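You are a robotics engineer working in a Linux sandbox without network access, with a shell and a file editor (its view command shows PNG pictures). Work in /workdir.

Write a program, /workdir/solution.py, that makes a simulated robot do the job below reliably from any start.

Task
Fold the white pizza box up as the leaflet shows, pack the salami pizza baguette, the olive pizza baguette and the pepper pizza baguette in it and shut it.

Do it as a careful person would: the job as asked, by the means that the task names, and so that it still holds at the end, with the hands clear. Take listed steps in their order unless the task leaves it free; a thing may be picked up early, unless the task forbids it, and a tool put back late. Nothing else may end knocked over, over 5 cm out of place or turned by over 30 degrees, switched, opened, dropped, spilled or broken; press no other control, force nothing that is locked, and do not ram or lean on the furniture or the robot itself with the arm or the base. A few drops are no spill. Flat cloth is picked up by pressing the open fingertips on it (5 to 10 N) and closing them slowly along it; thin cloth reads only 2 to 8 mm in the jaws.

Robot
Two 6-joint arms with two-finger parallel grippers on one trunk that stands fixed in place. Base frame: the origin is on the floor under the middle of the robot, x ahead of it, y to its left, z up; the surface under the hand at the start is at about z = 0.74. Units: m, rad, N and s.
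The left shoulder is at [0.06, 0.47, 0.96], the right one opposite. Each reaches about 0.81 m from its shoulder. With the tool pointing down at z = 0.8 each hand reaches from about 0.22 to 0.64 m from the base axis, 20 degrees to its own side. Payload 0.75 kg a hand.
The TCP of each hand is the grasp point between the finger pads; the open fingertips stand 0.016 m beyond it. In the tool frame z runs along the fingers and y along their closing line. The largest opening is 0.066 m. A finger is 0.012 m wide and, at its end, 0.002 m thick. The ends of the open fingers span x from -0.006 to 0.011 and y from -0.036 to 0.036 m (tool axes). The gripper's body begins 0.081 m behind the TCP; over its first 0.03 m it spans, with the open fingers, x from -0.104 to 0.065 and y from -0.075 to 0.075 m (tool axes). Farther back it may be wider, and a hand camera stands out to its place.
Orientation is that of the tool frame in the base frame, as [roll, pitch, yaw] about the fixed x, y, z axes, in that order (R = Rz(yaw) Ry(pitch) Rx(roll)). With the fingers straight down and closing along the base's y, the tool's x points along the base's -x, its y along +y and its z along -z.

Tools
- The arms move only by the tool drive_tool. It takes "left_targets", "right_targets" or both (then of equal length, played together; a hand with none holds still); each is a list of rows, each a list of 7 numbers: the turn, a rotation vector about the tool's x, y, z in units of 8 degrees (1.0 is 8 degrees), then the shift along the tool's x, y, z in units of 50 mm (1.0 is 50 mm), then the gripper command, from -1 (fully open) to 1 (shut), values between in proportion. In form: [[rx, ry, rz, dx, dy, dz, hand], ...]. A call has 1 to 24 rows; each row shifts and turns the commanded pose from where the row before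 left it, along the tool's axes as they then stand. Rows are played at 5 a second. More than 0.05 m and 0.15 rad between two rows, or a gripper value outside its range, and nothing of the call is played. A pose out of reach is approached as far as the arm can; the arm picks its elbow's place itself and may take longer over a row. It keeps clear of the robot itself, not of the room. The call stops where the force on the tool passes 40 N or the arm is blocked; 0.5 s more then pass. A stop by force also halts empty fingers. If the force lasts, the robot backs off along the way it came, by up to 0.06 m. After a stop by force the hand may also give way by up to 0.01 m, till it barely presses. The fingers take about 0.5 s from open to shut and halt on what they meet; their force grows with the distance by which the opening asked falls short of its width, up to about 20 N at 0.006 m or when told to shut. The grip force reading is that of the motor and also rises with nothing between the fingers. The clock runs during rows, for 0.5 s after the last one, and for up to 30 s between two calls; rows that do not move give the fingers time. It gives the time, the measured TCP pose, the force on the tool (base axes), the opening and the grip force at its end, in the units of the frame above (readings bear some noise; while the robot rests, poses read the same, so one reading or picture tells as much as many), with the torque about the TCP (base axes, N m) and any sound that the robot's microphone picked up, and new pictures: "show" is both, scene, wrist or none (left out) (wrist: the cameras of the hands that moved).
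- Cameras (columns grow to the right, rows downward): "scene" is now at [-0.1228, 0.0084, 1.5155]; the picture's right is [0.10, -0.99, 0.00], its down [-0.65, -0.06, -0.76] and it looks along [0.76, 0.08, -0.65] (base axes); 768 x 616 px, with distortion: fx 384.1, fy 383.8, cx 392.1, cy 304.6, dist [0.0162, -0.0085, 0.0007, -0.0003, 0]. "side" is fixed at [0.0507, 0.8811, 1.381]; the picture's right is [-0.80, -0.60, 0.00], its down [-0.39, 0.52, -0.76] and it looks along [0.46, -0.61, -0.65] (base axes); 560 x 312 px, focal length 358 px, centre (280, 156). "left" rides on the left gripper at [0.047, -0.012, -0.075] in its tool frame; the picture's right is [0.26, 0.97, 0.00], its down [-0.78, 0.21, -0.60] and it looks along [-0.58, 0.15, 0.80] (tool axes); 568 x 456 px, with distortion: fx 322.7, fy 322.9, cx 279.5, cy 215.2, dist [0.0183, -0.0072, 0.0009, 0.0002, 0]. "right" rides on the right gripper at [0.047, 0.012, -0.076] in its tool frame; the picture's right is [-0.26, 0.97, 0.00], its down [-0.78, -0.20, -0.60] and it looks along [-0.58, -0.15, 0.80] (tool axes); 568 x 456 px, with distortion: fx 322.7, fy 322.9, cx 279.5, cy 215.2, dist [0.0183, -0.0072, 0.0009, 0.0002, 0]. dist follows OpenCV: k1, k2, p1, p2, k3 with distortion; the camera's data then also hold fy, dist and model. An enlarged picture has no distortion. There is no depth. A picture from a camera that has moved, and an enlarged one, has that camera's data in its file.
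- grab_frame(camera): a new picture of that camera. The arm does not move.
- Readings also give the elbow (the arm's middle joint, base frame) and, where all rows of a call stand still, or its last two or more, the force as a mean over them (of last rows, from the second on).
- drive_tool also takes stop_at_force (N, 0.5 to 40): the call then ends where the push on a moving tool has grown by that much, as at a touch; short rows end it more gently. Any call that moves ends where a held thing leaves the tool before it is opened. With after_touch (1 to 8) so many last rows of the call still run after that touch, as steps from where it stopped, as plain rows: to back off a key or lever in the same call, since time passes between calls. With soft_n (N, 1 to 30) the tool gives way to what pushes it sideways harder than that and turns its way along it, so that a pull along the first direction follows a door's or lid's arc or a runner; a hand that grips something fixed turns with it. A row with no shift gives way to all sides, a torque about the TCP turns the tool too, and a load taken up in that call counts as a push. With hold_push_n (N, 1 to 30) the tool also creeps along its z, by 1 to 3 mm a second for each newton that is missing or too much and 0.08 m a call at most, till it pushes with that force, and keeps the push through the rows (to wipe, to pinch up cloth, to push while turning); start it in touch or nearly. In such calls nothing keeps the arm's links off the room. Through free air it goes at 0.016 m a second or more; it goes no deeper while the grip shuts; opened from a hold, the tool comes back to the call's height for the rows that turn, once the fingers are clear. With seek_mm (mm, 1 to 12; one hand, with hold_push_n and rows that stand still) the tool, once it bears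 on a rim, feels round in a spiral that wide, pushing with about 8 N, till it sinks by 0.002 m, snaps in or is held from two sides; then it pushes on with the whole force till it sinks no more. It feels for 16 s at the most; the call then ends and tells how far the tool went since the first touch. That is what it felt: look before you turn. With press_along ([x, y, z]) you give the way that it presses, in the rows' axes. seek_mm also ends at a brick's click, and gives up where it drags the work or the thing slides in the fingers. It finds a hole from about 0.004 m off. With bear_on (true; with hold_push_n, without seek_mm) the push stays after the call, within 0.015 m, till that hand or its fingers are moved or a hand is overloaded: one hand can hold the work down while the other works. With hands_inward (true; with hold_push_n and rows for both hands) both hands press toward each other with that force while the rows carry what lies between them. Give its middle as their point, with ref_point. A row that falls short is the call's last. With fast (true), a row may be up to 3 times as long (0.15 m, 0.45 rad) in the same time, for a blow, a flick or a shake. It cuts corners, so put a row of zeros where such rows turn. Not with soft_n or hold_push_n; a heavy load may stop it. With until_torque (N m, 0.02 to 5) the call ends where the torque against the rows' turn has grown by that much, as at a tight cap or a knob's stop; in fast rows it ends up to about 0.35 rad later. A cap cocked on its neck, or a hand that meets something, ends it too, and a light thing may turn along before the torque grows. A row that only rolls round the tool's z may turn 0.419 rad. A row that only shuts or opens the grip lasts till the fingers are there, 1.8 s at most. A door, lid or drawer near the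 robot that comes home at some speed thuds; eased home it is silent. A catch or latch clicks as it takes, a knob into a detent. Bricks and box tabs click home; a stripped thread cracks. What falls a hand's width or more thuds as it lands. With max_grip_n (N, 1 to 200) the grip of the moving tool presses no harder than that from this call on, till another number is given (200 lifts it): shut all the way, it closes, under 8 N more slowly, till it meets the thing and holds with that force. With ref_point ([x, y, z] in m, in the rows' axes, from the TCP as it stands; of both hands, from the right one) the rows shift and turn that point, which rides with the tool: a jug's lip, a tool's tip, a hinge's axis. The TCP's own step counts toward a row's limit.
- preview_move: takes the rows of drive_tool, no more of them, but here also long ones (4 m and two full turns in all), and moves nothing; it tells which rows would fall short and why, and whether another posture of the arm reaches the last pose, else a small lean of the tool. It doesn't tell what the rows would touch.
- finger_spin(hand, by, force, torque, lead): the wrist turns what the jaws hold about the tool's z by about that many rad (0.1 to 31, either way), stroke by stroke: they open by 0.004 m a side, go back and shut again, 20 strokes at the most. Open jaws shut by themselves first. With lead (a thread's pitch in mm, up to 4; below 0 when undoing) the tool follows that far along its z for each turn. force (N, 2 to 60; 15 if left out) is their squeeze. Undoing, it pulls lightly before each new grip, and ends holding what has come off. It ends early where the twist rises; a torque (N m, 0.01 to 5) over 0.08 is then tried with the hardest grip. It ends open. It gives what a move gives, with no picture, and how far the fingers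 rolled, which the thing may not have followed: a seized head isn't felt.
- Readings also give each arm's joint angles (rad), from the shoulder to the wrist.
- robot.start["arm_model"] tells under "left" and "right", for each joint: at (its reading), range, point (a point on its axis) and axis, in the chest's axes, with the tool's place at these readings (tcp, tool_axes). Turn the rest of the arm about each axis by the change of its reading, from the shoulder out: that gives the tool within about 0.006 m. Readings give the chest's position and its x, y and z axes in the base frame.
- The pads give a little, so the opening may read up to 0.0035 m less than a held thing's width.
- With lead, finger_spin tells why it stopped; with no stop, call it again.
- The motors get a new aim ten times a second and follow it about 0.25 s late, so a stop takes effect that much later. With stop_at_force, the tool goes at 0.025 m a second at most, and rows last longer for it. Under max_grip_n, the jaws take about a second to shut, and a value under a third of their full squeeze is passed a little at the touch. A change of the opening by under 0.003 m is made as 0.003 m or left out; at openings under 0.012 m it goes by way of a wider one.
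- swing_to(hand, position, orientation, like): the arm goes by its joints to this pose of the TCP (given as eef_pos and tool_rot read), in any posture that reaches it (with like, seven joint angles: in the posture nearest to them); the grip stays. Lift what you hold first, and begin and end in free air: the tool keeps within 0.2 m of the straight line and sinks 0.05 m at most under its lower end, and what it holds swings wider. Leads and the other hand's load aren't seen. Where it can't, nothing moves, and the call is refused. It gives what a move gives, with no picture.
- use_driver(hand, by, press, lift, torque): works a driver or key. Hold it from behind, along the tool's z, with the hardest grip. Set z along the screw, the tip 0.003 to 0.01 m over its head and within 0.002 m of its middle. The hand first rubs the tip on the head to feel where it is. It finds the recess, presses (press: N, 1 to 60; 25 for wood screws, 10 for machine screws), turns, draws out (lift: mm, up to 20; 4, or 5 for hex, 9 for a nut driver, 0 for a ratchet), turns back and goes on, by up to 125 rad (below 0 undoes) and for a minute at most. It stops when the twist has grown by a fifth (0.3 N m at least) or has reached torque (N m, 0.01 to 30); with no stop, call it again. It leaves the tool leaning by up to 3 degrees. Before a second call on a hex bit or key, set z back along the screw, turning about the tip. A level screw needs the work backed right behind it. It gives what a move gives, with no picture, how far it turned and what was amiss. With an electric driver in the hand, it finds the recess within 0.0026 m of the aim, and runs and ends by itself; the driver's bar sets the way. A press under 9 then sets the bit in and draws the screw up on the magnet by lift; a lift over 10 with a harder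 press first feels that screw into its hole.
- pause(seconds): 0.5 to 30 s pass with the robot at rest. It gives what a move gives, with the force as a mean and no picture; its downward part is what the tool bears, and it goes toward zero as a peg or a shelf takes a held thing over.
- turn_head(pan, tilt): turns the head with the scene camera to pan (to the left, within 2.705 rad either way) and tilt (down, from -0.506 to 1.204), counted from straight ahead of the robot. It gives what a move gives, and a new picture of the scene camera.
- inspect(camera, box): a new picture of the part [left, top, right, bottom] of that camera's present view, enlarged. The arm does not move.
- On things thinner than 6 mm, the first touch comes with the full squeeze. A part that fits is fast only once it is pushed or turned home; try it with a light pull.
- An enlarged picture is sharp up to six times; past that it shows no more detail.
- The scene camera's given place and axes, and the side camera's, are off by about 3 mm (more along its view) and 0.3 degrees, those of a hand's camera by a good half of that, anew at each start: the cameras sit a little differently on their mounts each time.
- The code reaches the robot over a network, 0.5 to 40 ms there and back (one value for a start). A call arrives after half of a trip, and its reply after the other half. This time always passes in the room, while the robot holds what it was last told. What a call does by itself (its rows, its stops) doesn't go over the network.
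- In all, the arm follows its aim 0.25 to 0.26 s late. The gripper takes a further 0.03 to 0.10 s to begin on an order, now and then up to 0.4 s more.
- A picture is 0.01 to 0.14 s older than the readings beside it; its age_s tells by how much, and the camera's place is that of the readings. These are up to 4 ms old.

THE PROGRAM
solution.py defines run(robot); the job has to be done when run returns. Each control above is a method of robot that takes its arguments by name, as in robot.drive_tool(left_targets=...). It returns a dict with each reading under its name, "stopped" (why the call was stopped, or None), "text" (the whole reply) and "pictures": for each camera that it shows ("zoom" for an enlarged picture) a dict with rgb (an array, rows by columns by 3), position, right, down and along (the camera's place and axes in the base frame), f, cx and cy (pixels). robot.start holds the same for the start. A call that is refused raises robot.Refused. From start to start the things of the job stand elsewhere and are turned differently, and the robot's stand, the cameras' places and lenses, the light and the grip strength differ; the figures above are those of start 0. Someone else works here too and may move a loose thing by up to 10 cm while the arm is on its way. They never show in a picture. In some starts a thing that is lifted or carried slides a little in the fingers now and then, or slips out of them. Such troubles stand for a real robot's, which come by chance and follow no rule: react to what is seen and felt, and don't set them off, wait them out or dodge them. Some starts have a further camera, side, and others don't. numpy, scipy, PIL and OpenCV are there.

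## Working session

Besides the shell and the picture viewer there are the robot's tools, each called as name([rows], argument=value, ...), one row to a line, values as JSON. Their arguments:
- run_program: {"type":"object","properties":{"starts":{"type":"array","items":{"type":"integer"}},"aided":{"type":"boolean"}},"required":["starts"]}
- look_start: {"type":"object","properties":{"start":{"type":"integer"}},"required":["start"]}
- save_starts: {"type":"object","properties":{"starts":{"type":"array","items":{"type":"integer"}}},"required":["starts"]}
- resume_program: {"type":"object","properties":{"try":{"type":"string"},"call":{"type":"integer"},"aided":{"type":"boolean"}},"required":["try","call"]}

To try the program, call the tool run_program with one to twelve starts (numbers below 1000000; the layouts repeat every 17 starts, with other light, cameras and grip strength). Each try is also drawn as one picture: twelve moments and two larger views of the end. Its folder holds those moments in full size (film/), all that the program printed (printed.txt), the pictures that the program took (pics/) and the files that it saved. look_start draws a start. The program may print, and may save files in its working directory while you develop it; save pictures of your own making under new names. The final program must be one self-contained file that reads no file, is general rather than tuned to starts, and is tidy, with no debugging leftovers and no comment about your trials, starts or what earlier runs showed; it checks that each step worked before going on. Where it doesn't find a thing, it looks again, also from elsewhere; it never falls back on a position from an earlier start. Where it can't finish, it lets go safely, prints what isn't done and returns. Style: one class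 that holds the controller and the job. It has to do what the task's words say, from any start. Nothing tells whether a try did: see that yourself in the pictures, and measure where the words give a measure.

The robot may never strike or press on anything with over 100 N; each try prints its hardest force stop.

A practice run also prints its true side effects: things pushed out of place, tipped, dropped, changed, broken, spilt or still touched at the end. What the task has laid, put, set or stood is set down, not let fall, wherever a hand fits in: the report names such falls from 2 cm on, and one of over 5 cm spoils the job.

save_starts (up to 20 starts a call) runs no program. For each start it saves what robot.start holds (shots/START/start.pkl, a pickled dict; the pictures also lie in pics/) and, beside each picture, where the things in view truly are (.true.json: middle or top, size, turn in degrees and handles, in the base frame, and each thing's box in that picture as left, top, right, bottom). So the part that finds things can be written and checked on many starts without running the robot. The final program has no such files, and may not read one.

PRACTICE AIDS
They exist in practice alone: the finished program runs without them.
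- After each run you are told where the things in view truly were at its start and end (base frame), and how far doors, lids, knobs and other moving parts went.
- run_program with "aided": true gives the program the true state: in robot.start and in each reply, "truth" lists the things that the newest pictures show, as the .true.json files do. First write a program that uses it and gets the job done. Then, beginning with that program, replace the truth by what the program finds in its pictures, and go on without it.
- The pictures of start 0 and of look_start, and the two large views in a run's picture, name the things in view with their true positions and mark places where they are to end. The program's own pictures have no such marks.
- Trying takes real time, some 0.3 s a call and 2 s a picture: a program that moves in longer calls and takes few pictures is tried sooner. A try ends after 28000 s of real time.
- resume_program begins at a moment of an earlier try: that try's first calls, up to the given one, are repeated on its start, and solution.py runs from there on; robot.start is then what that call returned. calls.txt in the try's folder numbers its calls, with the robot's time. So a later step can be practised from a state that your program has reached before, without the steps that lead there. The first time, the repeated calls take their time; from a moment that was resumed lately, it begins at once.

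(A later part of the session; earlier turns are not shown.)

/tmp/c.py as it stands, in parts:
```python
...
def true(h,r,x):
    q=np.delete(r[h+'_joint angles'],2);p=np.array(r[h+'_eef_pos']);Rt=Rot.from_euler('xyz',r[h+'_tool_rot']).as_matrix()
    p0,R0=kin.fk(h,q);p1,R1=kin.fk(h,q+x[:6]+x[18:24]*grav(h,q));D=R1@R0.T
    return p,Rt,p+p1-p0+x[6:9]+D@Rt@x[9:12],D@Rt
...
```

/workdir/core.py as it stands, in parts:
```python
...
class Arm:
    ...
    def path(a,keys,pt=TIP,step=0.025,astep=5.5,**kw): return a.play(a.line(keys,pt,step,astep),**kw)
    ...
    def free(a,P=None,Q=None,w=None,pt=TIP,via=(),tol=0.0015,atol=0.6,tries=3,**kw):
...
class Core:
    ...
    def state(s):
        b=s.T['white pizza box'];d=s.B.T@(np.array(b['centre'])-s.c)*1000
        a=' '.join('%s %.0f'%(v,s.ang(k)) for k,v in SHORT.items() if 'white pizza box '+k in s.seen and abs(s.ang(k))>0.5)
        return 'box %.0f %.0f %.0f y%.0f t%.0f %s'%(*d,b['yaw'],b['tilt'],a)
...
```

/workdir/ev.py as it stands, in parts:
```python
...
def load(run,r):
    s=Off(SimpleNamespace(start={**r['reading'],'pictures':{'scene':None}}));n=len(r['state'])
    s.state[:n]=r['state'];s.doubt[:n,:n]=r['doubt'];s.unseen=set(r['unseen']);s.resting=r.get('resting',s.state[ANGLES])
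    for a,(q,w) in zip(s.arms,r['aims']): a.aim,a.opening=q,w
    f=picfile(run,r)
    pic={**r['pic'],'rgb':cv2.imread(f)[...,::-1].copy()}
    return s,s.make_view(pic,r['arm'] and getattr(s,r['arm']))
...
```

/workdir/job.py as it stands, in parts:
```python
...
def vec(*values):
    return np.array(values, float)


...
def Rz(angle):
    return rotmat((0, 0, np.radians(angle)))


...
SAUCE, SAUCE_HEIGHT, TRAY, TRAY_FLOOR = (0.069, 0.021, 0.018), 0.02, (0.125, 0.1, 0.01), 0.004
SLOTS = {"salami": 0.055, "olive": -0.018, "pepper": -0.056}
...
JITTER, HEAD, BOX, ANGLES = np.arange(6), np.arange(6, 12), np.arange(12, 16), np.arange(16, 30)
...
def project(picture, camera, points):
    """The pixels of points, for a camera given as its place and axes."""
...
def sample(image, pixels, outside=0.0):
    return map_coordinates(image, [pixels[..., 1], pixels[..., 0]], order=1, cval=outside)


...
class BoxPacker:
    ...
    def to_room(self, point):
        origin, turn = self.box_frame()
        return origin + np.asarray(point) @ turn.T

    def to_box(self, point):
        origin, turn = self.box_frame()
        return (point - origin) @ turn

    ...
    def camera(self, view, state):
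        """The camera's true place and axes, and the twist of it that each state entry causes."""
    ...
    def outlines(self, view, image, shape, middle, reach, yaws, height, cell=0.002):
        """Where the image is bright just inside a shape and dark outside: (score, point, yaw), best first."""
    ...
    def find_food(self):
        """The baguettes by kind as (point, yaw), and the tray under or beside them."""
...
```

```bash
cd /workdir; sed -n 259,297p src/c_see.py; sed -n '/== 12/,/== 15/p' runs/075_start67/log.txt | grep -v '\. [lr] 1 at' | sed 's/|NS.*//' | cut -c1-170 | head -34; ls runs/075_start67 runs/075_start67/film; ls runs/075_start67/pics | tail -5
```

```text
        box = np.clip([pixels.min(0), pixels.max(0)], 0, scene["rgb"].shape[1::-1]).astype(int)
        reply = self.call("inspect", camera="scene", box=box.ravel().tolist())
        return self.make_view(reply["pictures"]["zoom"])

    def hand_view(self, arm):
        return self.make_view(self.call("grab_frame", camera=arm.name)["pictures"][arm.name], arm)

    def look(self, arm=None):
        """See where the box is, near its last place or farther off, and check an arm against it."""
        if not any(self.fit_box(self.zoom_on(self.card_points(), reach + 0.03), reach, least)
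                   for reach, least in ((0.02, 0.75), (0.13, 0.55))):
            raise RuntimeError("the box can't be made out")
        if arm:
            self.fit_hand(self.hand_view(arm))

    def find_box(self):
        """Search the whole table for the box, with the head turned other ways if need be."""
        for pan, tilt in ((0.2, 0.9), (0.55, 0.9), (-0.15, 0.9), (0.2, 0.7)):
            self.scene = self.call("turn_head", pan=pan, tilt=tilt)["pictures"]["scene"]
            if self.fit_box(self.zoom_on(self.card_points(), 0.25), 0.25, 0.6):
                return self.look()
        raise RuntimeError("the box is not to be found")

    def from_above(self, view, image, xs, ys, height):
        """An image of the view redrawn on a level grid: rows follow x and columns y."""
        points = np.stack(np.meshgrid(xs, ys, [self.state[BOX[2]] + height], indexing="ij"), -1)
        pixels = project(view.picture, self.camera(view, self.state), points[:, :, 0])
        return cv2.remap(image, pixels.astype("f4"), None, cv2.INTER_LINEAR)

    def measure_table(self, view):
        """Find the table's near edge, and how far the table is free past both ends of the blank."""
        xs, ys = np.arange(0.2, 0.7, 0.002), self.state[BOX[1]] + np.arange(-0.5, 0.7, 0.002)
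        red = self.from_above(view, view.rgb[..., 0].copy(), xs, ys, 0) + 1e-3
        wood = self.from_above(view, view.wood, xs, ys, 0) > 0.5
        cells = np.stack(np.meshgrid(xs, ys, [0], indexing="ij"), -1)[:, :, 0]
        blank = cv2.dilate((panel_at(self.to_box(cells)) >= 0).astype("u1"), disc(6)) > 0
        rise = gaussian_filter1d(np.log(red), 1, 0, order=1)
        rise = (np.minimum(rise, 0.1) * (np.roll(wood, -4, 0) & ~blank)).sum(1) / (~blank).sum(1)
        rise[xs > self.state[BOX[0]] - 0.05] = 0
 546  1423  == 12 pack the olive baguette
 546  1423  pack olive
 547  1423   LOOK ok 0.89 (0.2s) box [380. 109.] 6.3 err [-1.4 -0. ] 0.3 
 548  1423   FOOD salami [435. 114.] 100 err [ 1. -0.] -1 | pepper [ 515. -172.] 76 err [ 3. -1.] -1 | olive [ 437. -156.] 80 err [ 2. -3.] 2 | tray [ 432. -154.] -10
 548  1423   grasp_baguette right [ 437. -156.  739.] 26
 550  1431      . r 26 at [  30.2 -267.4   88.5] off [2.1 2.3 0.2] 0.5° w 64.1/66 F [-8. -5.  2.] 
 551  1431    SIGHT moved [-4.  4.  0.] 0
 552  1433      . r 5 at [  25.5 -264.7   37.1] off [1.  0.6 0.9] 0.2° w 64.1/66 F [4. 2. 4.] 
 553  1434      . r 5 at [  24.6 -263.3    9.8] off [0.  2.  1.5] 0.4° w 64.1/66 F [-6. -5.  5.] 
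 554  1438      . r 8 at [  26.9 -261.8    9.9] off [2.3 3.5 1.6] 0.6° w 43.2/0 F [-3. -1.  3.] max_grip_n
 555  1439      . r 7 at [  23.3 -263.5   84.5] off [-1.3  1.8 -3.8] 0.5° w 43.2/0 F [-2. -1. -6.] 
 556  1444     . r 19 at [-19.8   4.8  84. ] off [-1.8 -2.2 -3.2] 0.5° w 43.2/0 F [-10. -17.  -1.] 
 557  1444   LOOK ok 0.89 (0.2s) box [380. 109.] 6.3 err [-1.4 -0.1] -0.2 
 559  1445   LOOK ok 0.90 (0.2s) box [380. 109.] 6.3 err [-1.4 -0. ] -0.2 
 560  1447     . r 5 at [-22.3   6.8  32.4] off [-4.3 -0.2 -4.8] 0.6° w 43.2/0 F [1. 1. 2.] 
 564  1451     . r 7 at [-15.3   6.8   8. ] off [ 2.7 -0.2  0.7] 0.4° w 43.2/0 F [-3. -7.  4.] 
 565  1453     . r 5 at [-0.7  7.3  7.3] off [-1.7  0.3 -0. ] 0.2° w 43.2/0 F [-13. -18.   5.] 
 566  1454     . r 4 at [0.8 7.  6.7] off [-0.2 -0.  -0.5] 0.4° w 58.0/58 F [ -8. -10.   3.] max_grip_n
 567  1456     . r 7 at [ 3.3  2.7 82.1] off [ 2.3 -4.3 -5.1] 0.7° w 58.3/58 F [ 0. -1. -3.] 
 569  1464     . r 32 at [-155.6 -695.2  312.1] off [-1.3  0.6  0.7] 0.3° w 58.3/58 F [ 9. -4.  3.] 
 570  1464   LOOK ok 0.88 (0.2s) box [380. 109.] 6.3 err [-1.3 -0.3] 0.3 
 571  1464  FOOD salami [447. 116.] 104 err [ 2. -1.] -1 | pepper [ 515. -174.] 76 err [ 3. -3.] -1 | tray [ 433. -155.] -10
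 571  1464  pack olive
 572  1464   LOOK ok 0.89 (0.2s) box [380. 109.] 6.3 err [-1.3 -0.3] 0.3 
 573  1464   FOOD salami [447. 116.] 104 err [ 2. -1.] -1 | pepper [ 515. -172.] 76 err [ 3. -1.] -1 | tray [ 432. -154.] -10
 573  1464  MISS the olive baguette is not to be seen < pack
 573  1464  back_off
 573  1464   find_box
 575  1467    LOOK ok 0.79 (5.7s) box [381. 110.] 6.3 err [-0.2  0.6] 0.3 
 576  1467    LOOK ok 0.87 (0.2s) box [380. 109.] 6.3 err [-0.7 -0.2] 0.3 
 576  1467  pack olive
 577  1467   LOOK ok 0.89 (0.2s) box [380. 109.] 6.3 err [-1.2 -0.4] 0.3 
 578  1467   FOOD salami [447. 116.] 104 err [ 2. -1.] -1 | pepper [ 515. -174.] 76 err [ 3. -3.] -1 | tray [ 433. -155.] -10
 578  1467  MISS the olive baguette is not to be seen < pack
runs/075_start67:
calls.txt
ck_1047.3_0.3103_0.1119.pkl
ck_1133.5_0.3099_0.1118.pkl
ck_1220.4_0.3069_0.1120.pkl
ck_1298.3_0.3107_0.1120.pkl
ck_1311.5_0.3106_-0.6069.pkl
ck_1423.4_0.3038_-0.6034.pkl
ck_332.2_0.3127_-0.6021.pkl
ck_554.9_0.3112_-0.6057.pkl
ck_555.9_0.3110_-0.6057.pkl
ck_71.2_0.3103_-0.6029.pkl
ck_784.9_0.3087_-0.6039.pkl
ck_872.4_0.3083_0.1154.pkl
ck_962.4_0.3081_-0.6041.pkl
film
film.png
log.txt
pics
printed.txt
rec.pkl
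solution.py

runs/075_start67/film:
00_0s.png
01_53s.png
02_97s.png
03_172s.png
04_287s.png
05_461s.png
06_655s.png
07_910s.png
08_1125s.png
09_1379s.png
10_1475s.png
11_1504s.png
651_scene.png
652_zoom.json
652_zoom.png
653_zoom.json
653_zoom.png
```

```bash
cd /workdir; ls runs/075_start67/pics | grep -E '^(56|57)' | head -20; ls runs/075_start68/pics | tail -8; ls runs/075_start69/pics | tail -24 | grep png | tr '\n' ' '; grep -i -E "baguette|side eff|broken" runs/075_start6[89]/printed.txt | head; cat runs/075_start69/log.txt | sed -n '/== 13/,/== 15/p' | grep -v '\. [lr] 1 at' | sed 's/|NS.*//' | cut -c1-170 | sed -n '/grasp_bag/,$p' | head -24
```

```text
562_right.json
562_right.png
576_zoom.json
576_zoom.png
577_zoom.json
577_zoom.png
578_scene.json
578_scene.png
579_zoom.json
579_zoom.png
649_zoom.json
649_zoom.png
650_scene.json
650_scene.png
651_zoom.json
651_zoom.png
652_zoom.json
652_zoom.png
753_zoom.png 757_zoom.png 758_right.png 766_zoom.png 770_zoom.png 773_zoom.png 774_left.png 811_zoom.png 812_zoom.png 813_zoom.png 814_zoom.png 815_zoom.png runs/075_start68/printed.txt:Trying to pack the pepper baguette: the left arm doesn't reach.
runs/075_start68/printed.txt:Trying to pack the pepper baguette: the left arm doesn't reach.
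runs/075_start68/printed.txt:Trying to pack the pepper baguette: the pepper baguette is not to be seen.
runs/075_start68/printed.txt:Trying to pack the pepper baguette: the pepper baguette is not to be seen.
runs/075_start68/printed.txt:Trying to pack the pepper baguette: the pepper baguette is not to be seen.
runs/075_start68/printed.txt:Stopped: could not pack the pepper baguette. Not done: pack the pepper baguette, put the tray back, shut the lid.
 647  1591   grasp_baguette left [485. -18. 739.] 35
 649  1600      . l 29 at [  95.4 -256.8   89.6] off [ 4.6 -0.3  0.9] 0.3° w 63.6/66 F [-13.  11.   2.] 
 650  1600    SIGHT moved [-2. -6.  0.] -2
 651  1601      . l 5 at [  93.4 -263.8   36.9] off [ 5.  -1.5  0.1] 0.2° w 63.6/66 F [-14.  12.   3.] 
 655  1605      . l 5 at [  92.2 -266.9   15.3] off [ 3.7 -4.5  6.5] 1.3° w 63.6/66 F [-14.  11.   3.] 
 656  1609      . l 8 at [  93.5 -268.3   15.6] off [ 5.1 -6.   6.8] 1.8° w 40.1/0 F [-6.  6.  4.] max_grip_n
 657  1611      . l 7 at [  91.2 -265.8   92.3] off [ 2.7 -3.5  3.5] 1.1° w 40.1/0 F [-0.  1. -7.] 
 658  1615     . l 20 at [-54.9  -6.4  87.5] off [1.1 0.6 0.3] 1.0° w 40.1/0 F [ 6. -5. -6.] 
 659  1615   LOOK FAIL 0.73 (0.2s) box [378. 233.] 3.6 err [-0.5  0.4] -0.1 
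 660  1615   LOOK ok 0.88 (0.8s) box [379. 234.] 3.5 err [-0.2  1.3] -0.1 
 662  1617   LOOK FAIL 0.72 (0.2s) box [379. 234.] 3.5 err [-0.2  1.3] -0.1 
 663  1617   LOOK ok 0.88 (0.8s) box [379. 234.] 3.5 err [-0.   1.2] -0.1 
 664  1620     . l 5 at [-54.   -5.4  40.8] off [2.  1.6 3.5] 1.4° w 40.1/0 F [ 0. -0.  3.] 
 667  1623     . l 6 at [-49.3 -11.2  18. ] off [ 6.7 -4.2 10.7] 1.7° w 39.4/0 F [-10.   7.  22.] 
 668  1625     . l 4 at [-50.  -11.8  18.4] off [ 6.  -4.8 11.1] 1.6° w 57.1/58 F [-2.  1.  4.] max_grip_n
 669  1627     . l 7 at [-55.9  -6.5  85. ] off [ 0.1  0.5 -2.2] 0.2° w 57.6/58 F [-1.  0. -7.] 
 671  1635     . l 30 at [-42.7 375.2 314.2] off [ 0.7 -0.4  3.6] 0.4° w 57.6/58 F [-4. -2. -3.] 
 672  1635   LOOK ok 0.79 (0.2s) box [381. 233.] 4.2 err [0.3 0.5] 0.2 
 673  1635  FOOD salami [435. 231.] 96 err [ 3. -1.] 1 | pepper [333. 229.] 96 err [4. 1.] 0 | olive [393. 191.] 12 err [ 16. -42.] 6 | tray [402. -10.] -2
 674  1636  CHECKPOINT 14 call 674
 674  1636  == 14 put the tray back
 674  1636  drag_tray [ 27. -21.  -0.]
 675  1636   FOOD salami [435. 233.] 96 err [3. 1.] 1 | pepper [333. 229.] 96 err [4. 1.] 0 | olive [393. 191.] 12 err [ 16. -42.] 6 | tray [403.  -9.] -4
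 677  1645     . r 34 at [   3.  -242.7   81.6] off [ 0.9  0.6 -0.4] 0.4° w 58.8/60 F [-11. -16.  -0.] 
```

```bash
cd /workdir; ls runs/075_start69/pics | grep png | tr '\n' ' ' | tail -c 700; echo; ls runs/075_start68/pics | grep png | tr '\n' ' ' | tail -c 400; python3 - <<'E'
from PIL import Image
import glob
def near(run,n,k='zoom'):
    fs=glob.glob(f'/workdir/runs/{run}/pics/*_{k}.png')
    return min(fs,key=lambda f:abs(int(f.split('/')[-1].split('_')[0])-n))
fs=[near('075_start67',579),near('075_start68',649),near('075_start69',770),near('075_start69',758,'right')]
print(fs)
ims=[Image.open(f).convert('RGB') for f in fs]
ims=[i.resize((int(i.width*480/i.height),480)) for i in ims]
W=max(ims[0].width+ims[1].width,ims[2].width+ims[3].width)
m=Image.new('RGB',(W,960))
m.paste(ims[0],(0,0));m.paste(ims[1],(ims[0].width,0));m.paste(ims[2],(0,480));m.paste(ims[3],(ims[2].width,480))
m.save('/tmp/m.png');print(m.size)
E
```

```text
.png 569_left.png 579_zoom.png 581_zoom.png 591_zoom.png 592_zoom.png 594_zoom.png 595_zoom.png 598_zoom.png 599_right.png 607_zoom.png 611_zoom.png 616_zoom.png 617_zoom.png 620_right.png 636_zoom.png 637_zoom.png 640_left.png 649_zoom.png 651_zoom.png 661_zoom.png 662_zoom.png 664_zoom.png 665_zoom.png 668_zoom.png 669_right.png 678_zoom.png 682_zoom.png 687_zoom.png 688_zoom.png 691_right.png 705_zoom.png 706_zoom.png 709_left.png 718_zoom.png 719_zoom.png 721_zoom.png 722_zoom.png 732_zoom.png 733_zoom.png 735_zoom.png 738_right.png 753_zoom.png 757_zoom.png 758_right.png 766_zoom.png 770_zoom.png 773_zoom.png 774_left.png 811_zoom.png 812_zoom.png 813_zoom.png 814_zoom.png 815_zoom.png 
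e.png 601_zoom.png 602_zoom.png 603_zoom.png 604_zoom.png 607_left.png 614_scene.png 615_zoom.png 616_zoom.png 617_zoom.png 618_zoom.png 621_left.png 627_zoom.png 629_zoom.png 636_zoom.png 637_zoom.png 638_zoom.png 639_zoom.png 640_scene.png 641_zoom.png 642_zoom.png 643_zoom.png 644_zoom.png 645_scene.png 646_zoom.png 647_zoom.png 648_zoom.png 649_zoom.png 650_scene.png 651_zoom.png 652_zoom.png ['/workdir/runs/075_start67/pics/579_zoom.png', '/workdir/runs/075_start68/pics/649_zoom.png', '/workdir/runs/075_start69/pics/770_zoom.png', '/workdir/runs/075_start69/pics/758_right.png']
(1200, 960)
```

View /tmp/m.png

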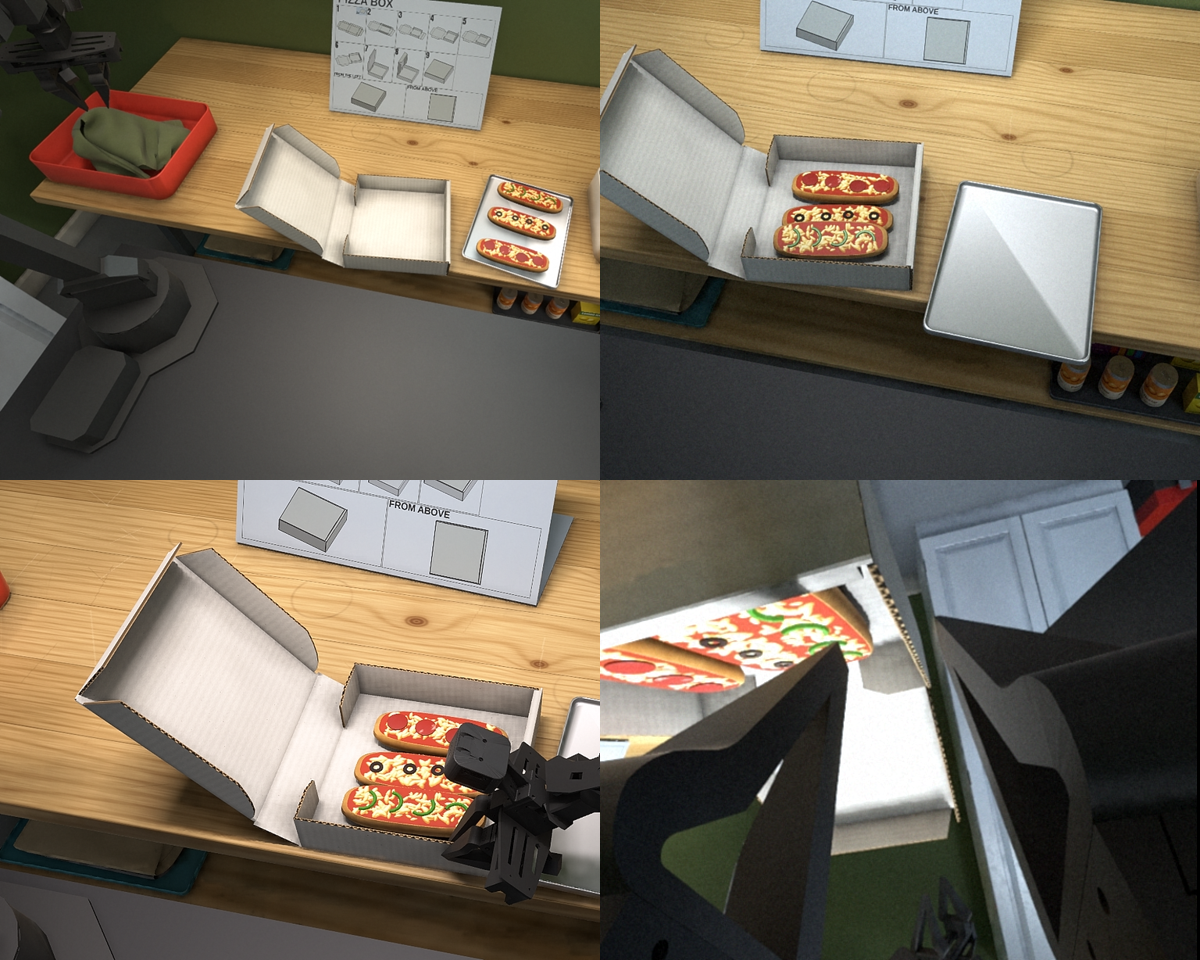

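```bash
cd /workdir; cat ev.py | head -40; cat dry2.py | head -80; python3 - <<'E'
import pickle,numpy as np
np.set_printoptions(precision=1,suppress=True,linewidth=190)
for run,ns in (('075_start69',(649,651,655,656,664,667)),('075_start68',(564,565))):
    rec=pickle.load(open(f'/workdir/runs/{run}/rec.pkl','rb'))
    for r in rec:
        if r['kind']=='lag' and r['n'] in ns: print(run,r['n'],'aim',np.degrees(r['aim']),'sent',np.degrees(r['sent']),'q',np.degrees(r['q']))
E
```

```text
"""offline replay of looks: python3 ev.py runs/062_start2[:call,call] ...   (with calls: draws /tmp/ev.png)"""
import sys,pickle,os,glob,time
os.environ['OMP_NUM_THREADS']='1'
from job import *
import job,montage
np.set_printoptions(precision=1,suppress=True,linewidth=190)
SH=dict(zip(HINGE,'NS FS NB FB NF FF FW WT IW BW LID NW FWi FL'.split()))
class Off(BoxPacker):
    def refine(s,*a):
        r=super().refine(*a);s.share=r[2];return r
def picfile(run,r):
    import json
    key=lambda p:np.r_[p['f'],p['cx'],p['cy'],np.array(p['position'])*1000,p['age_s']*1000]
    fs=sorted(glob.glob('%s/pics/*_%s.json'%(run,r['arm'] or 'zoom')),key=lambda g:int(g.split('/')[-1].split('_')[0]));fs=[f for f in fs if 'true' not in f]
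    d=np.array([np.abs(key(json.load(open(f)))-key(r['pic'])).sum() for f in fs]);c=[f for f,x in zip(fs,d) if x<d.min()+0.01]
    if len(c)>1 and 'thumb' in r: c.sort(key=lambda f:np.abs(cv2.imread(f[:-4]+'png')[::40,::40,::-1].astype(int)-r['thumb']).sum())
    return c[0][:-4]+'png'
def load(run,r):
    s=Off(SimpleNamespace(start={**r['reading'],'pictures':{'scene':None}}));n=len(r['state'])
    s.state[:n]=r['state'];s.doubt[:n,:n]=r['doubt'];s.unseen=set(r['unseen']);s.resting=r.get('resting',s.state[ANGLES])
    for a,(q,w) in zip(s.arms,r['aims']): a.aim,a.opening=q,w
    f=picfile(run,r)
    pic={**r['pic'],'rgb':cv2.imread(f)[...,::-1].copy()}
    return s,s.make_view(pic,r['arm'] and getattr(s,r['arm']))
def draw(s,v,state=None,name='/tmp/ev.png',im=None,col=(0,0,255)):
    im=v.picture['rgb'][...,::-1].copy() if im is None else im;e=s.visible_edges(v,s.state if state is None else state)
    for p in e.pixel: cv2.circle(im,tuple((p*16).astype(int).tolist()),16,col,-1,cv2.LINE_AA,4)
    cv2.imwrite(name,im);return im
def one(a):
    run,r,pic=a;s,v=load(run,r);t0=time.process_time()
    if r['kind']=='hand':
        q=s.joints(v.arm);p=s.hand(v.arm,q)[0];ok=s.fit_hand(v);line='HAND %s %.2f moved %s'%(ok,s.share,(s.hand(v.arm,q)[0]-p)*1000);bad=not ok
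    else:
        ok=s.fit_box(v,*r['args']);t=r['truth'];A=s.angles();line='%s %.2f (%.1fs) '%(ok,s.share,time.process_time()-t0);bad=not ok
        if t:
            e=s.state[BOX]-t[0];line+='err %s %.1f '%(e[:2]*1000,np.degrees(e[3]));bad|=np.hypot(*e[:2])>0.006
            for h in HINGE:
                if abs(A[h])>3 or abs(t[1].get(h,0))>3:
                    b=abs(A[h]-t[1].get(h,A[h]))>5;bad|=b;line+=' %s %.0f/%s%s'%(SH[h],A[h],'%.0f'%t[1][h] if h in t[1] else '?','!!'*int(b))
    if pic: draw(s,v,name='/tmp/ev_%s_%d.png'%(run[-7:].replace('/',''),r['n']))
"""dry run of job.py on a perfect robot: python3 dry2.py layouts..."""
import sys,pickle,json,glob,traceback,collections
from job import *
import job,boxm
np.set_printoptions(precision=0,suppress=True,linewidth=190)
EDGE={0:.34,7:.335,13:.34}
class Dry(BoxPacker):
    def __init__(s,i):
        st=pickle.load(open('/workdir/shots/%d/start.pkl'%i,'rb'));s.i=i;s.init=True
        T={t['name']:t for f in glob.glob('/workdir/shots/%s/pics/*.true.json'%i) for t in (lambda j:j if isinstance(j,list) else j['things'])(json.load(open(f)))}
        super().__init__(SimpleNamespace(start=st));s.init=False
        c,B=boxm.true_box(T);s.state[BOX]=(*c,np.radians(heading(B[:,0])))
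        t=T.get('baking tray',{'centre':[.543,-.168],'yaw':90});s.tray0=[vec(*t['centre'][:2],.74),t['yaw']%180-90];s.food={}
        for k,n in enumerate(SLOTS):
            t=T.get(n+' pizza baguette',{'centre':[.463+.08*k,-.168],'yaw':90});s.food[n]=(vec(*t['centre'][:2],.74),t['yaw']%180)
        s.worst={};s.notes=[];s.rows=0
        for a in s.arms: a.pinched=False
    def note(s,k,v,limit):
        st=[f.name for f in traceback.extract_stack() if f.filename.endswith('job.py') and f.name not in('run','attempt','<lambda>','follow','shift','set_jaws','arrive','crease','approach','take','press_down','hold_open_box','clear_view','let_go','pinch')]
        k=('/'.join(st[-2:] if st[-1] in('travel','carry') else st[-1:]),k)
        if v<limit: s.worst[k]=min(s.worst.get(k,9e9),v)
    def joints(s,a): return super().joints(a) if s.init else a.aim
    def call(s,*a,**k): return {}
    def regain(s,a): a.adrift=False
    def width(s,a): return 0.05 if getattr(s,'jam',0) and a is s.left and 0.02<a.opening<0.055 else 0.047 if a.opening==0 and getattr(s,'loaded',0) else (0.002 if a.pinched else 0) if a.opening==0 else a.opening
    def check_pinch(s,a): a.pinched=True
    def raise_side(s,side):
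        s.jam=s.angle(side+' side')<24 or (side=='far' and s.angle('far side')<9);super().raise_side(side)
    def roll_wall(s,*a): super().roll_wall(*a);s.jam=False
    def let_go(s,a,*x,**k): a.pinched=False;super().let_go(a,*x,**k)
    def play(s,arms,courses,**k):
        s.heard='click click'
        for n,ts in enumerate(zip(*courses)):
            s.rows+=1
            for a,(q,w) in zip(arms,ts):
                j=np.degrees(np.abs(q-a.aim)).max();s.note(a.name[0]+' jump',-j,-22)
                a.aim=q;a.opening=w
                m=np.degrees(np.minimum(q-JOINT_RANGE[0],JOINT_RANGE[1]-q));m[2]-=14;m[4]-=4*(q[4]<1);s.note('%s q%d'%(a.name[0],m.argmin()),m.min(),2.5)
            if n%2 and n<len(courses[0])-1: continue
            B=[s.body(a,a.aim,a.opening) for a in s.arms]
            s.note('hands',cKDTree(B[0]).query(B[1],distance_upper_bound=.03)[0].min()*1000,20)
            for a in arms: s.note(a.name[0]+' room',s.room_gap(B[a is s.right][2*len(FINGER):])*1000,10)
        return True
    def look(s,arm=None): s.unseen.clear()
    def find_box(s): pass
    def zoom_on(s,*a): pass
    def hand_view(s,a): pass
    def measure_table(s,v):
        s.edge=EDGE.get(s.i,.293);s.find_food();s.free=s.free[0],max(s.free[0]+0.70,s.card_points()[:,1].max()+0.015)
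    def find_food(s):
        s.tray=list(s.tray0);s.free=s.tray[0][1]+np.abs(Rz(s.tray[1])[1,:2])@TRAY[:2],s.free[1]
        return dict(s.food)
    def sight_baguette(s,v,p,y,h=0): return p,y
    def drag_tray(s,shift):
        def pd(*a,**k):
            s.food={k:(p+shift*s.on_tray(p),y) for k,(p,y) in s.food.items()};s.tray0[0]=s.tray0[0]+shift
        s.press_down=pd;super().drag_tray(shift);del s.press_down;s.notes.append('tray %s'%(shift[:2]*1000))
    def grasp_baguette(s,a,p,y,pitch): s.loaded=1;s.notes.append('%s%d'%(a.name[0],pitch));super().grasp_baguette(a,p,y,pitch)
    def pack(s,kind): super().pack(kind);s.loaded=0;s.food[kind]=(s.to_room((SLOTS[kind],0,0)),90)
    def carry(s,place,*a,**k): s.notes.append('%s'%(np.array(place)*1000));super().carry(place,*a,**k)
    def travel(s,a,q,w,**k):
        try: super().travel(a,q,w,**k)
        except RuntimeError:
            s.notes.append('\n   from %s gap %.0f to %s gap %.0f room %.0f'%(np.degrees(a.aim),s.gaps(a,[(a.aim,w)])[0]*1000,np.degrees(q),s.gaps(a,[(q,w)])[0]*1000,s.room_gap(s.body(a,q,w))*1000));raise
    def back_off(s): raise SystemError(traceback.format_exc().split('\n')[-12:])
def one(i):
    s=Dry(i);err=''
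    try: s.run()
    except SystemError as e: err='FAIL '+' < '.join(l.split(' in ')[-1] for l in e.args[0] if ' in ' in l)
    return 'L%d rows %d %s %s\n   %s'%(i,s.rows,' '.join(s.notes),err,'; '.join('%s %s %.0f'%(*k,v) for k,v in s.worst.items()))
if __name__=='__main__':
    from multiprocessing import Pool
    for r in Pool(2).map(one,[int(a) for a in sys.argv[1:]] or range(17),1): print(r)
075_start69 649 aim [ 39.8  56.7  46.7  32.7  61.9 -68.7] sent [ 40.   56.5  45.6  32.9  61.7 -68.9] q [ 39.6  57.9  44.   32.   63.4 -67.9]
075_start69 651 aim [ 40.2  63.1  44.   34.4  59.7 -72.8] sent [ 40.3  62.9  42.9  34.6  59.5 -72.9] q [ 40.   64.5  41.2  33.9  60.8 -71.9]
075_start69 655 aim [ 40.2  66.2  43.3  35.3  57.7 -74.4] sent [ 40.5  64.8  43.7  36.   56.2 -75.1] q [ 40.2  66.3  42.2  35.3  57.5 -74.5]
075_start69 656 aim [ 40.2  66.2  43.3  35.3  57.7 -74.4] sent [ 40.5  64.8  43.7  36.   56.2 -75.1] q [ 40.3  66.4  42.   35.5  57.1 -74.7]
075_start69 664 aim [  30.8   17.9  130.6   53.9   28.3 -104.2] sent [  30.8   16.6  132.1   54.6   26.8 -104.9] q [  30.9   16.9  131.3   53.8   27.1 -104.1]
075_start69 667 aim [  30.8   23.6  130.6   64.3   25.5 -115.6] sent [  30.6   23.3  130.5   65.2   25.1 -116.5] q [  30.7   22.1  130.2   64.    25.7 -115.4]
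075_start68 564 aim [ 39.5  66.2  37.5  36.9  57.  -70.5] sent [ 39.7  66.   36.4  37.1  56.8 -70.7] q [ 39.5  66.2  37.8  37.1  56.7 -71.1]
075_start68 565 aim [ 39.5  69.   36.6  37.7  55.1 -72. ] sent [ 39.7  68.8  35.6  37.9  54.9 -72.2] q [ 39.6  68.4  36.2  37.9  55.1 -72.3]
```

```bash
cd /workdir; cat > foodcal.py <<'E'
import sys,pickle,os,glob
os.environ['OMP_NUM_THREADS']='1'
from ev import *
import job
def one(a):
    run,r=a;out=[]
    if not r['things']: return []
    s,v=load(run,r)
    for H in (0.02,0.024,0.028):
        job.SAUCE_HEIGHT=H;s.free,s.tray=r['args'];s.zoom_on=lambda *a:v
        food=s.find_food()
        for k in SLOTS:
            t=r['things'].get(k+' pizza baguette')
            if t and k in food:
                e=food[k][0][:2]-t['centre'][:2];inbox=np.abs(s.to_box(food[k][0])[:2]).max()<0.1
                be=(s.state[BOX]-r['truth'][0])[:2] if r['truth'] else (np.nan,np.nan)
                out.append((H,inbox,*(e*1000),*(np.array(be)*1000),t['centre'][2]))
            elif t: out.append((H,-1,0,0,0,0,0))
    return out
if __name__=='__main__':
    from multiprocessing import Pool
    jobs=[]
    for run in sorted(glob.glob('runs/075_*')):
        rec=[r for r in pickle.load(open(run+'/rec.pkl','rb')) if r['kind']=='food' and r['n']>100]
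        jobs+=[(run,r) for r in rec[::3][:5]]
    R=np.array([x for o in Pool(2).map(one,jobs) for x in o],float)
    for H in (0.02,0.024,0.028):
        for b in (0,1):
            X=R[(R[:,0]==H)&(R[:,1]==b)];d=X[:,2:4]-X[:,4:6]
            print(H,b,len(X),'med',np.nanmedian(d,0),'mad',np.nanmedian(np.abs(d-np.nanmedian(d,0)),0),'z %.4f'%np.median(X[:,6]))
        print('missed',((R[:,0]==H)&(R[:,1]==-1)).sum())
E
time python3 foodcal.py; python3 - <<'E'
import json,glob
for f in glob.glob('/workdir/shots/3/pics/*scene.true.json'):
    j=json.load(open(f));j=j if isinstance(j,list) else j['things']
    for t in j:
        if 'bag' in t['name'] or 'tray' in t['name']: print(t)
E
```

```text
0.02 0 76 med [ 4.5 -1.9] mad [0.8 0.6] z 0.7540
0.02 1 44 med [ 3.3 -0.1] mad [0.7 0.8] z 0.7530
missed 3
0.024 0 76 med [ 1.4 -1.1] mad [0.9 0.7] z 0.7540
0.024 1 44 med [ 0.1 -0.8] mad [0.8 0.6] z 0.7530
missed 3
0.028 0 76 med [-2.  -0.5] mad [0.7 0.5] z 0.7540
0.028 1 44 med [-2.9 -1.3] mad [0.8 0.8] z 0.7530
missed 3
{'name': 'salami pizza baguette', 'centre': [0.436, -0.161, 0.754], 'size': [0.15, 0.05, 0.02], 'yaw': -95.0, 'tilt': 0, 'foot_top_z': [0.744, 0.764], 'box': [426, 312, 488, 332]}
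{'name': 'olive pizza baguette', 'centre': [0.515, -0.174, 0.754], 'size': [0.15, 0.05, 0.02], 'yaw': -97.0, 'tilt': 0, 'foot_top_z': [0.744, 0.764], 'box': [430, 288, 488, 307]}
{'name': 'pepper pizza baguette', 'centre': [0.594, -0.187, 0.754], 'size': [0.15, 0.05, 0.02], 'yaw': -99.0, 'tilt': 0, 'foot_top_z': [0.744, 0.764], 'box': [432, 267, 487, 285]}
{'name': 'baking tray', 'centre': [0.515, -0.174, 0.746], 'size': [0.2, 0.25, 0.012], 'yaw': -97.0, 'tilt': 0, 'foot_top_z': [0.74, 0.752], 'box': [417, 263, 499, 343]}
real	0m42.865s
user	1m13.454s
sys	0m1.673s
```

```bash
cd /workdir; cat > /tmp/f1.py <<'E'
import sys;sys.path.insert(0,'/workdir')
from ev import *
import job
job.SAUCE_HEIGHT=0.0245
def table(s,v,things):
    middle = vec(0.5, (s.free[0] + s.state[BOX[1]]) / 2 - 0.04, s.state[BOX[2]])
    for score,point,yaw in s.outlines(v, v.sauce, SAUCE, middle, 0.32, np.arange(0, 180, 4), 0.0245)[:6]:
        spots = np.array(list(product(np.arange(-0.055, 0.055, 0.001), np.arange(-0.012, 0.012, 0.001),[0.0245])))
        pixels = project(v.picture, s.camera(v, s.state), point + spots @ Rz(yaw).T)
        red, green, blue = (sample(v.rgb[..., k], pixels) for k in range(3))
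        cheese = np.mean((green > 1.3 * blue) & (red < 1.4 * green))
        t=(np.mean(red > 2 * green) / 0.4,np.mean(red < 0.35 * np.percentile(red, 80)) / 0.08,np.mean((green > red) & (green > 1.3 * blue)) / 0.06)
        true=[k[:6] for k,x in things.items() if 'bag' in k and np.hypot(*(point[:2]-x['centre'][:2]))<0.02]
        print('  %.2f'%score,(point[:2]*1000).round(),yaw,'cheese %.2f'%cheese,'s/o/p %.2f %.2f %.2f'%t,true)
ims=[]
for run,n in (('runs/075_start67',573),('runs/075_start68',-1),('runs/075_start69',673)):
    rec=[r for r in pickle.load(open(run+'/rec.pkl','rb')) if r['kind']=='food']
    r=rec[-1] if n<0 else [r for r in rec if r['n']==n][0]
    s,v=load(run,r);s.free,s.tray=r['args'];print(run,v.picture['rgb'].shape);table(s,v,r['things'])
    c=project(v.picture,s.camera(v,s.state),s.to_room((0,0,0.02))).astype(int)
    crop=lambda a:cv2.resize(a[c[1]-90:c[1]+90,c[0]-110:c[0]+110],None,fx=2,fy=2)
    ims.append(np.vstack([crop(v.picture['rgb'][...,::-1]),crop(np.dstack([v.sauce*255]*3).astype('u1'))]))
cv2.imwrite('/tmp/m.png',np.hstack(ims))
E
python3 /tmp/f1.py
```

```text
runs/075_start67 (614, 768, 3)
  0.45 [443. 116.] 104 cheese 0.34 s/o/p 1.15 0.00 0.29 ['salami']
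  0.44 [ 511. -172.] 76 cheese 0.78 s/o/p 0.11 0.00 2.65 ['pepper']
  0.36 [379. 110.] 96 cheese 0.66 s/o/p 0.07 0.85 1.30 ['olive ']
  0.19 [399. 172.] 148 cheese 0.24 s/o/p 0.38 0.28 0.13 []
  0.15 [ 473. -174.] 76 cheese 0.27 s/o/p 0.00 1.39 0.00 []
  0.11 [ 541. -232.] 160 cheese 0.78 s/o/p 0.04 0.00 0.73 []
runs/075_start68 (614, 768, 3)
  0.45 [501. 229.] 96 cheese 0.34 s/o/p 1.18 0.00 0.00 ['salami']
  0.32 [443. 223.] 104 cheese 0.66 s/o/p 0.12 1.15 0.00 ['olive ']
  0.16 [405. 177.] 4 cheese 0.41 s/o/p 0.13 1.37 0.62 []
  0.13 [399. 223.] 100 cheese 0.77 s/o/p 0.04 0.00 1.55 ['pepper']
  0.11 [ 289. -177.] 80 cheese 0.64 s/o/p 0.04 4.15 0.56 []
  0.11 [365. 217.] 104 cheese 0.15 s/o/p 0.00 0.00 0.00 []
runs/075_start69 (614, 768, 3)
  0.45 [431. 231.] 96 cheese 0.19 s/o/p 1.19 0.00 0.01 ['salami']
  0.33 [329. 229.] 96 cheese 0.61 s/o/p 0.13 0.03 3.45 ['pepper']
  0.24 [389. 189.] 12 cheese 0.26 s/o/p 0.50 0.99 0.69 []
  0.14 [293. 221.] 96 cheese 0.28 s/o/p 0.00 0.42 0.00 []
  0.08 [255. -95.] 92 cheese 0.18 s/o/p 0.01 3.09 0.00 []
  0.06 [ 255. -143.] 92 cheese 0.46 s/o/p 0.01 3.36 0.37 []
```

View /tmp/m.png

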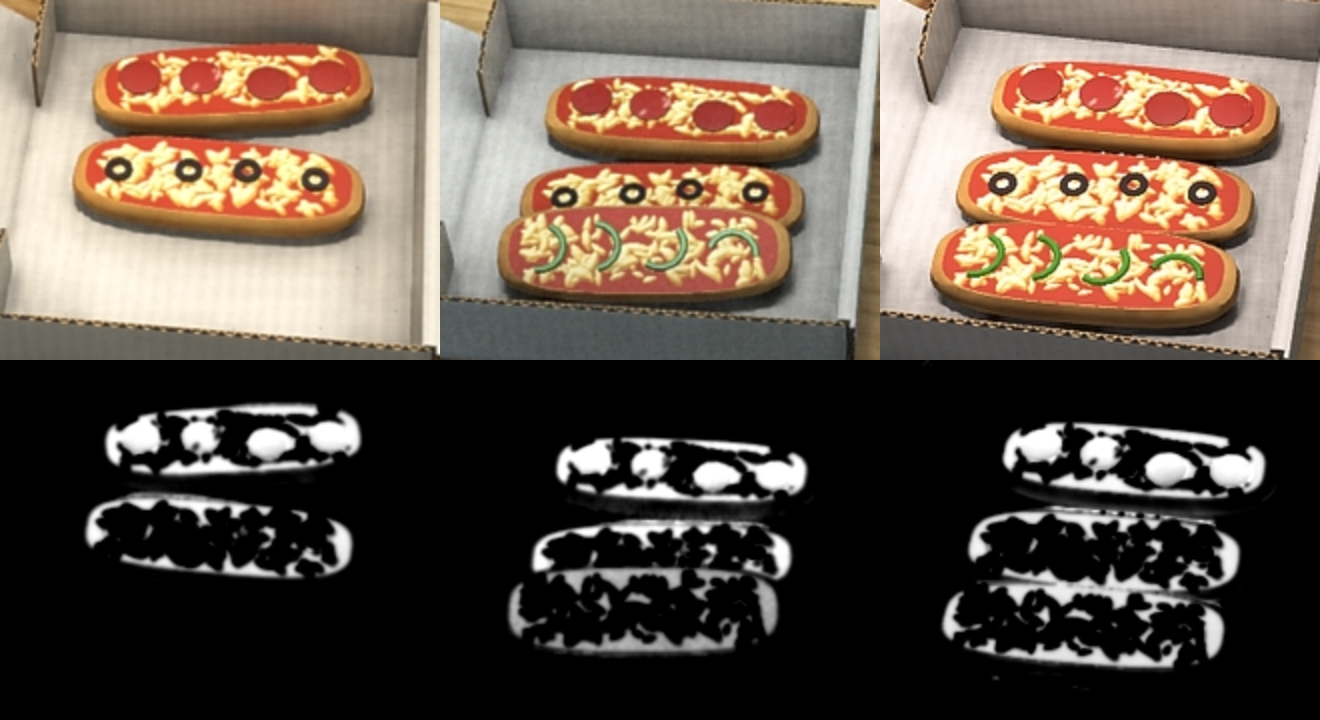

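```bash
cd /workdir; cat > /tmp/f2.py <<'E'
import sys;sys.path.insert(0,'/workdir')
from ev import *
def one(a):
    run,r=a;out=[]
    if not r['things']: return []
    s,v=load(run,r)
    for k in SLOTS:
        t=r['things'].get(k+' pizza baguette')
        if not t: continue
        m=s.outlines(v,v.sauce,SAUCE,vec(*t['centre'][:2],0),0.012,np.arange(0,180,4),0.0245)
        if not m: continue
        score,point,yaw=m[0]
        spots = np.array(list(product(np.arange(-0.055, 0.055, 0.001), np.arange(-0.012, 0.012, 0.001),[0.0245])))
        pixels = project(v.picture, s.camera(v, s.state), point + spots @ Rz(yaw).T)
        red, green, blue = (sample(v.rgb[..., k], pixels) for k in range(3))
        inbox=np.abs(s.to_box(point)[:2]).max()<0.1
        out.append((list(SLOTS).index(k),inbox,score,np.mean((green > 1.3 * blue) & (red < 1.4 * green)),np.mean(red>2*green),np.mean(red < 0.35 * np.percentile(red, 80)),np.mean((green > red) & (green > 1.3 * blue)),np.mean((green > 1.12*red) & (green > 1.3 * blue)),np.mean((green > red) & (green > 1.3 * blue)&(red<0.75*np.percentile(red,80))),np.mean((red<0.4*np.percentile(red,80))&(green<0.4*np.percentile(green,80))&(red<1.6*green)),np.mean(red>1.4*blue)))
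    return out
if __name__=='__main__':
    from multiprocessing import Pool
    jobs=[]
    for run in sorted(glob.glob('runs/07[0-5]_*/rec.pkl')):
        rec=[r for r in pickle.load(open(run,'rb')) if r['kind']=='food']
        jobs+=[(run[:-8],r) for r in rec[:1]+rec[-2:-1][:len(rec)-2]]
    R=np.array([x for o in Pool(2).map(one,jobs) for x in o],float)
    np.set_printoptions(precision=3,suppress=True)
    print('score cheese salami dark green green1.12 greendark dark2 food')
    for k in range(3):
        for b in (0,1):
            X=R[(R[:,0]==k)&(R[:,1]==b)][:,2:];print(list(SLOTS)[k],b,len(X),'\n  min',X.min(0),'\n  med',np.median(X,0),'\n  max',X.max(0))
E
time python3 /tmp/f2.py; for s in 62 63 64 65 66 67 68 69 70 71 72 73; do grep -n -E "heard" runs/075_start$s/log.txt | head -2 | cut -c1-90 | tr '\n' '|'; grep -E "CHECKPOINT 5" runs/075_start$s/log.txt | tail -1 | cut -c1-12; done
```

```text
score cheese salami dark green green1.12 greendark dark2 food
salami 0 12 
  min [0.423 0.267 0.42  0.    0.    0.    0.    0.    0.93 ] 
  med [0.507 0.32  0.487 0.    0.    0.    0.    0.    0.988] 
  max [0.548 0.342 0.539 0.    0.    0.    0.    0.    1.   ]
salami 1 9 
  min [0.415 0.156 0.459 0.    0.    0.    0.    0.    0.822] 
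  med [0.437 0.303 0.473 0.    0.    0.    0.    0.    0.997] 
  max [0.526 0.342 0.531 0.    0.016 0.    0.    0.    1.   ]
olive 0 12 
  min [0.374 0.578 0.032 0.112 0.    0.    0.    0.111 0.852] 
  med [0.428 0.668 0.047 0.142 0.    0.    0.    0.147 0.94 ] 
  max [0.479 0.731 0.067 0.163 0.    0.    0.    0.164 0.969]
olive 1 9 
  min [0.185 0.278 0.027 0.073 0.    0.    0.    0.101 0.495] 
  med [0.354 0.652 0.041 0.112 0.    0.    0.    0.124 0.97 ] 
  max [0.405 0.714 0.078 0.14  0.085 0.    0.    0.145 1.   ]
pepper 0 13 
  min [0.412 0.744 0.025 0.    0.156 0.078 0.154 0.    0.956] 
  med [0.446 0.781 0.044 0.    0.177 0.115 0.17  0.    0.994] 
  max [0.505 0.814 0.071 0.076 0.202 0.148 0.181 0.002 1.   ]
pepper 1 8 
  min [0.128 0.498 0.01  0.    0.095 0.015 0.094 0.    0.66 ] 
  med [0.41  0.72  0.051 0.001 0.155 0.102 0.153 0.    0.966] 
  max [0.492 0.776 0.083 0.045 0.207 0.147 0.175 0.002 1.   ]
324: 303   833     text: None ['heard: click, click']| 279   778  
332: 320   857     text: None ['heard: click, click']|413: 398  1035     text: None ['heard: thud']| 366   966  
337: 315   857     text: None ['heard: click, click']| 361   961  
330: 310   835     text: None ['heard: click, click']| 286   782  
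338: 314   822     text: None ['heard: click, click']| 291   770  
369: 347   933     text: None ['heard: click, click']| 320   872  
329: 305   830     text: None ['heard: click, click']| 281   776  
365: 334   940     text: None ['heard: click, click']| 315   892  
330: 309   833     text: None ['heard: click, click']| 285   779  
363: 337   899     text: None ['heard: click, click']| 317   849  
368: 336   889     text: None ['heard: click, click']| 317   840  
342: 315   849     text: None ['heard: click, click']| 290   794  
real	0m4.604s
user	0m6.821s
sys	0m0.250s
```

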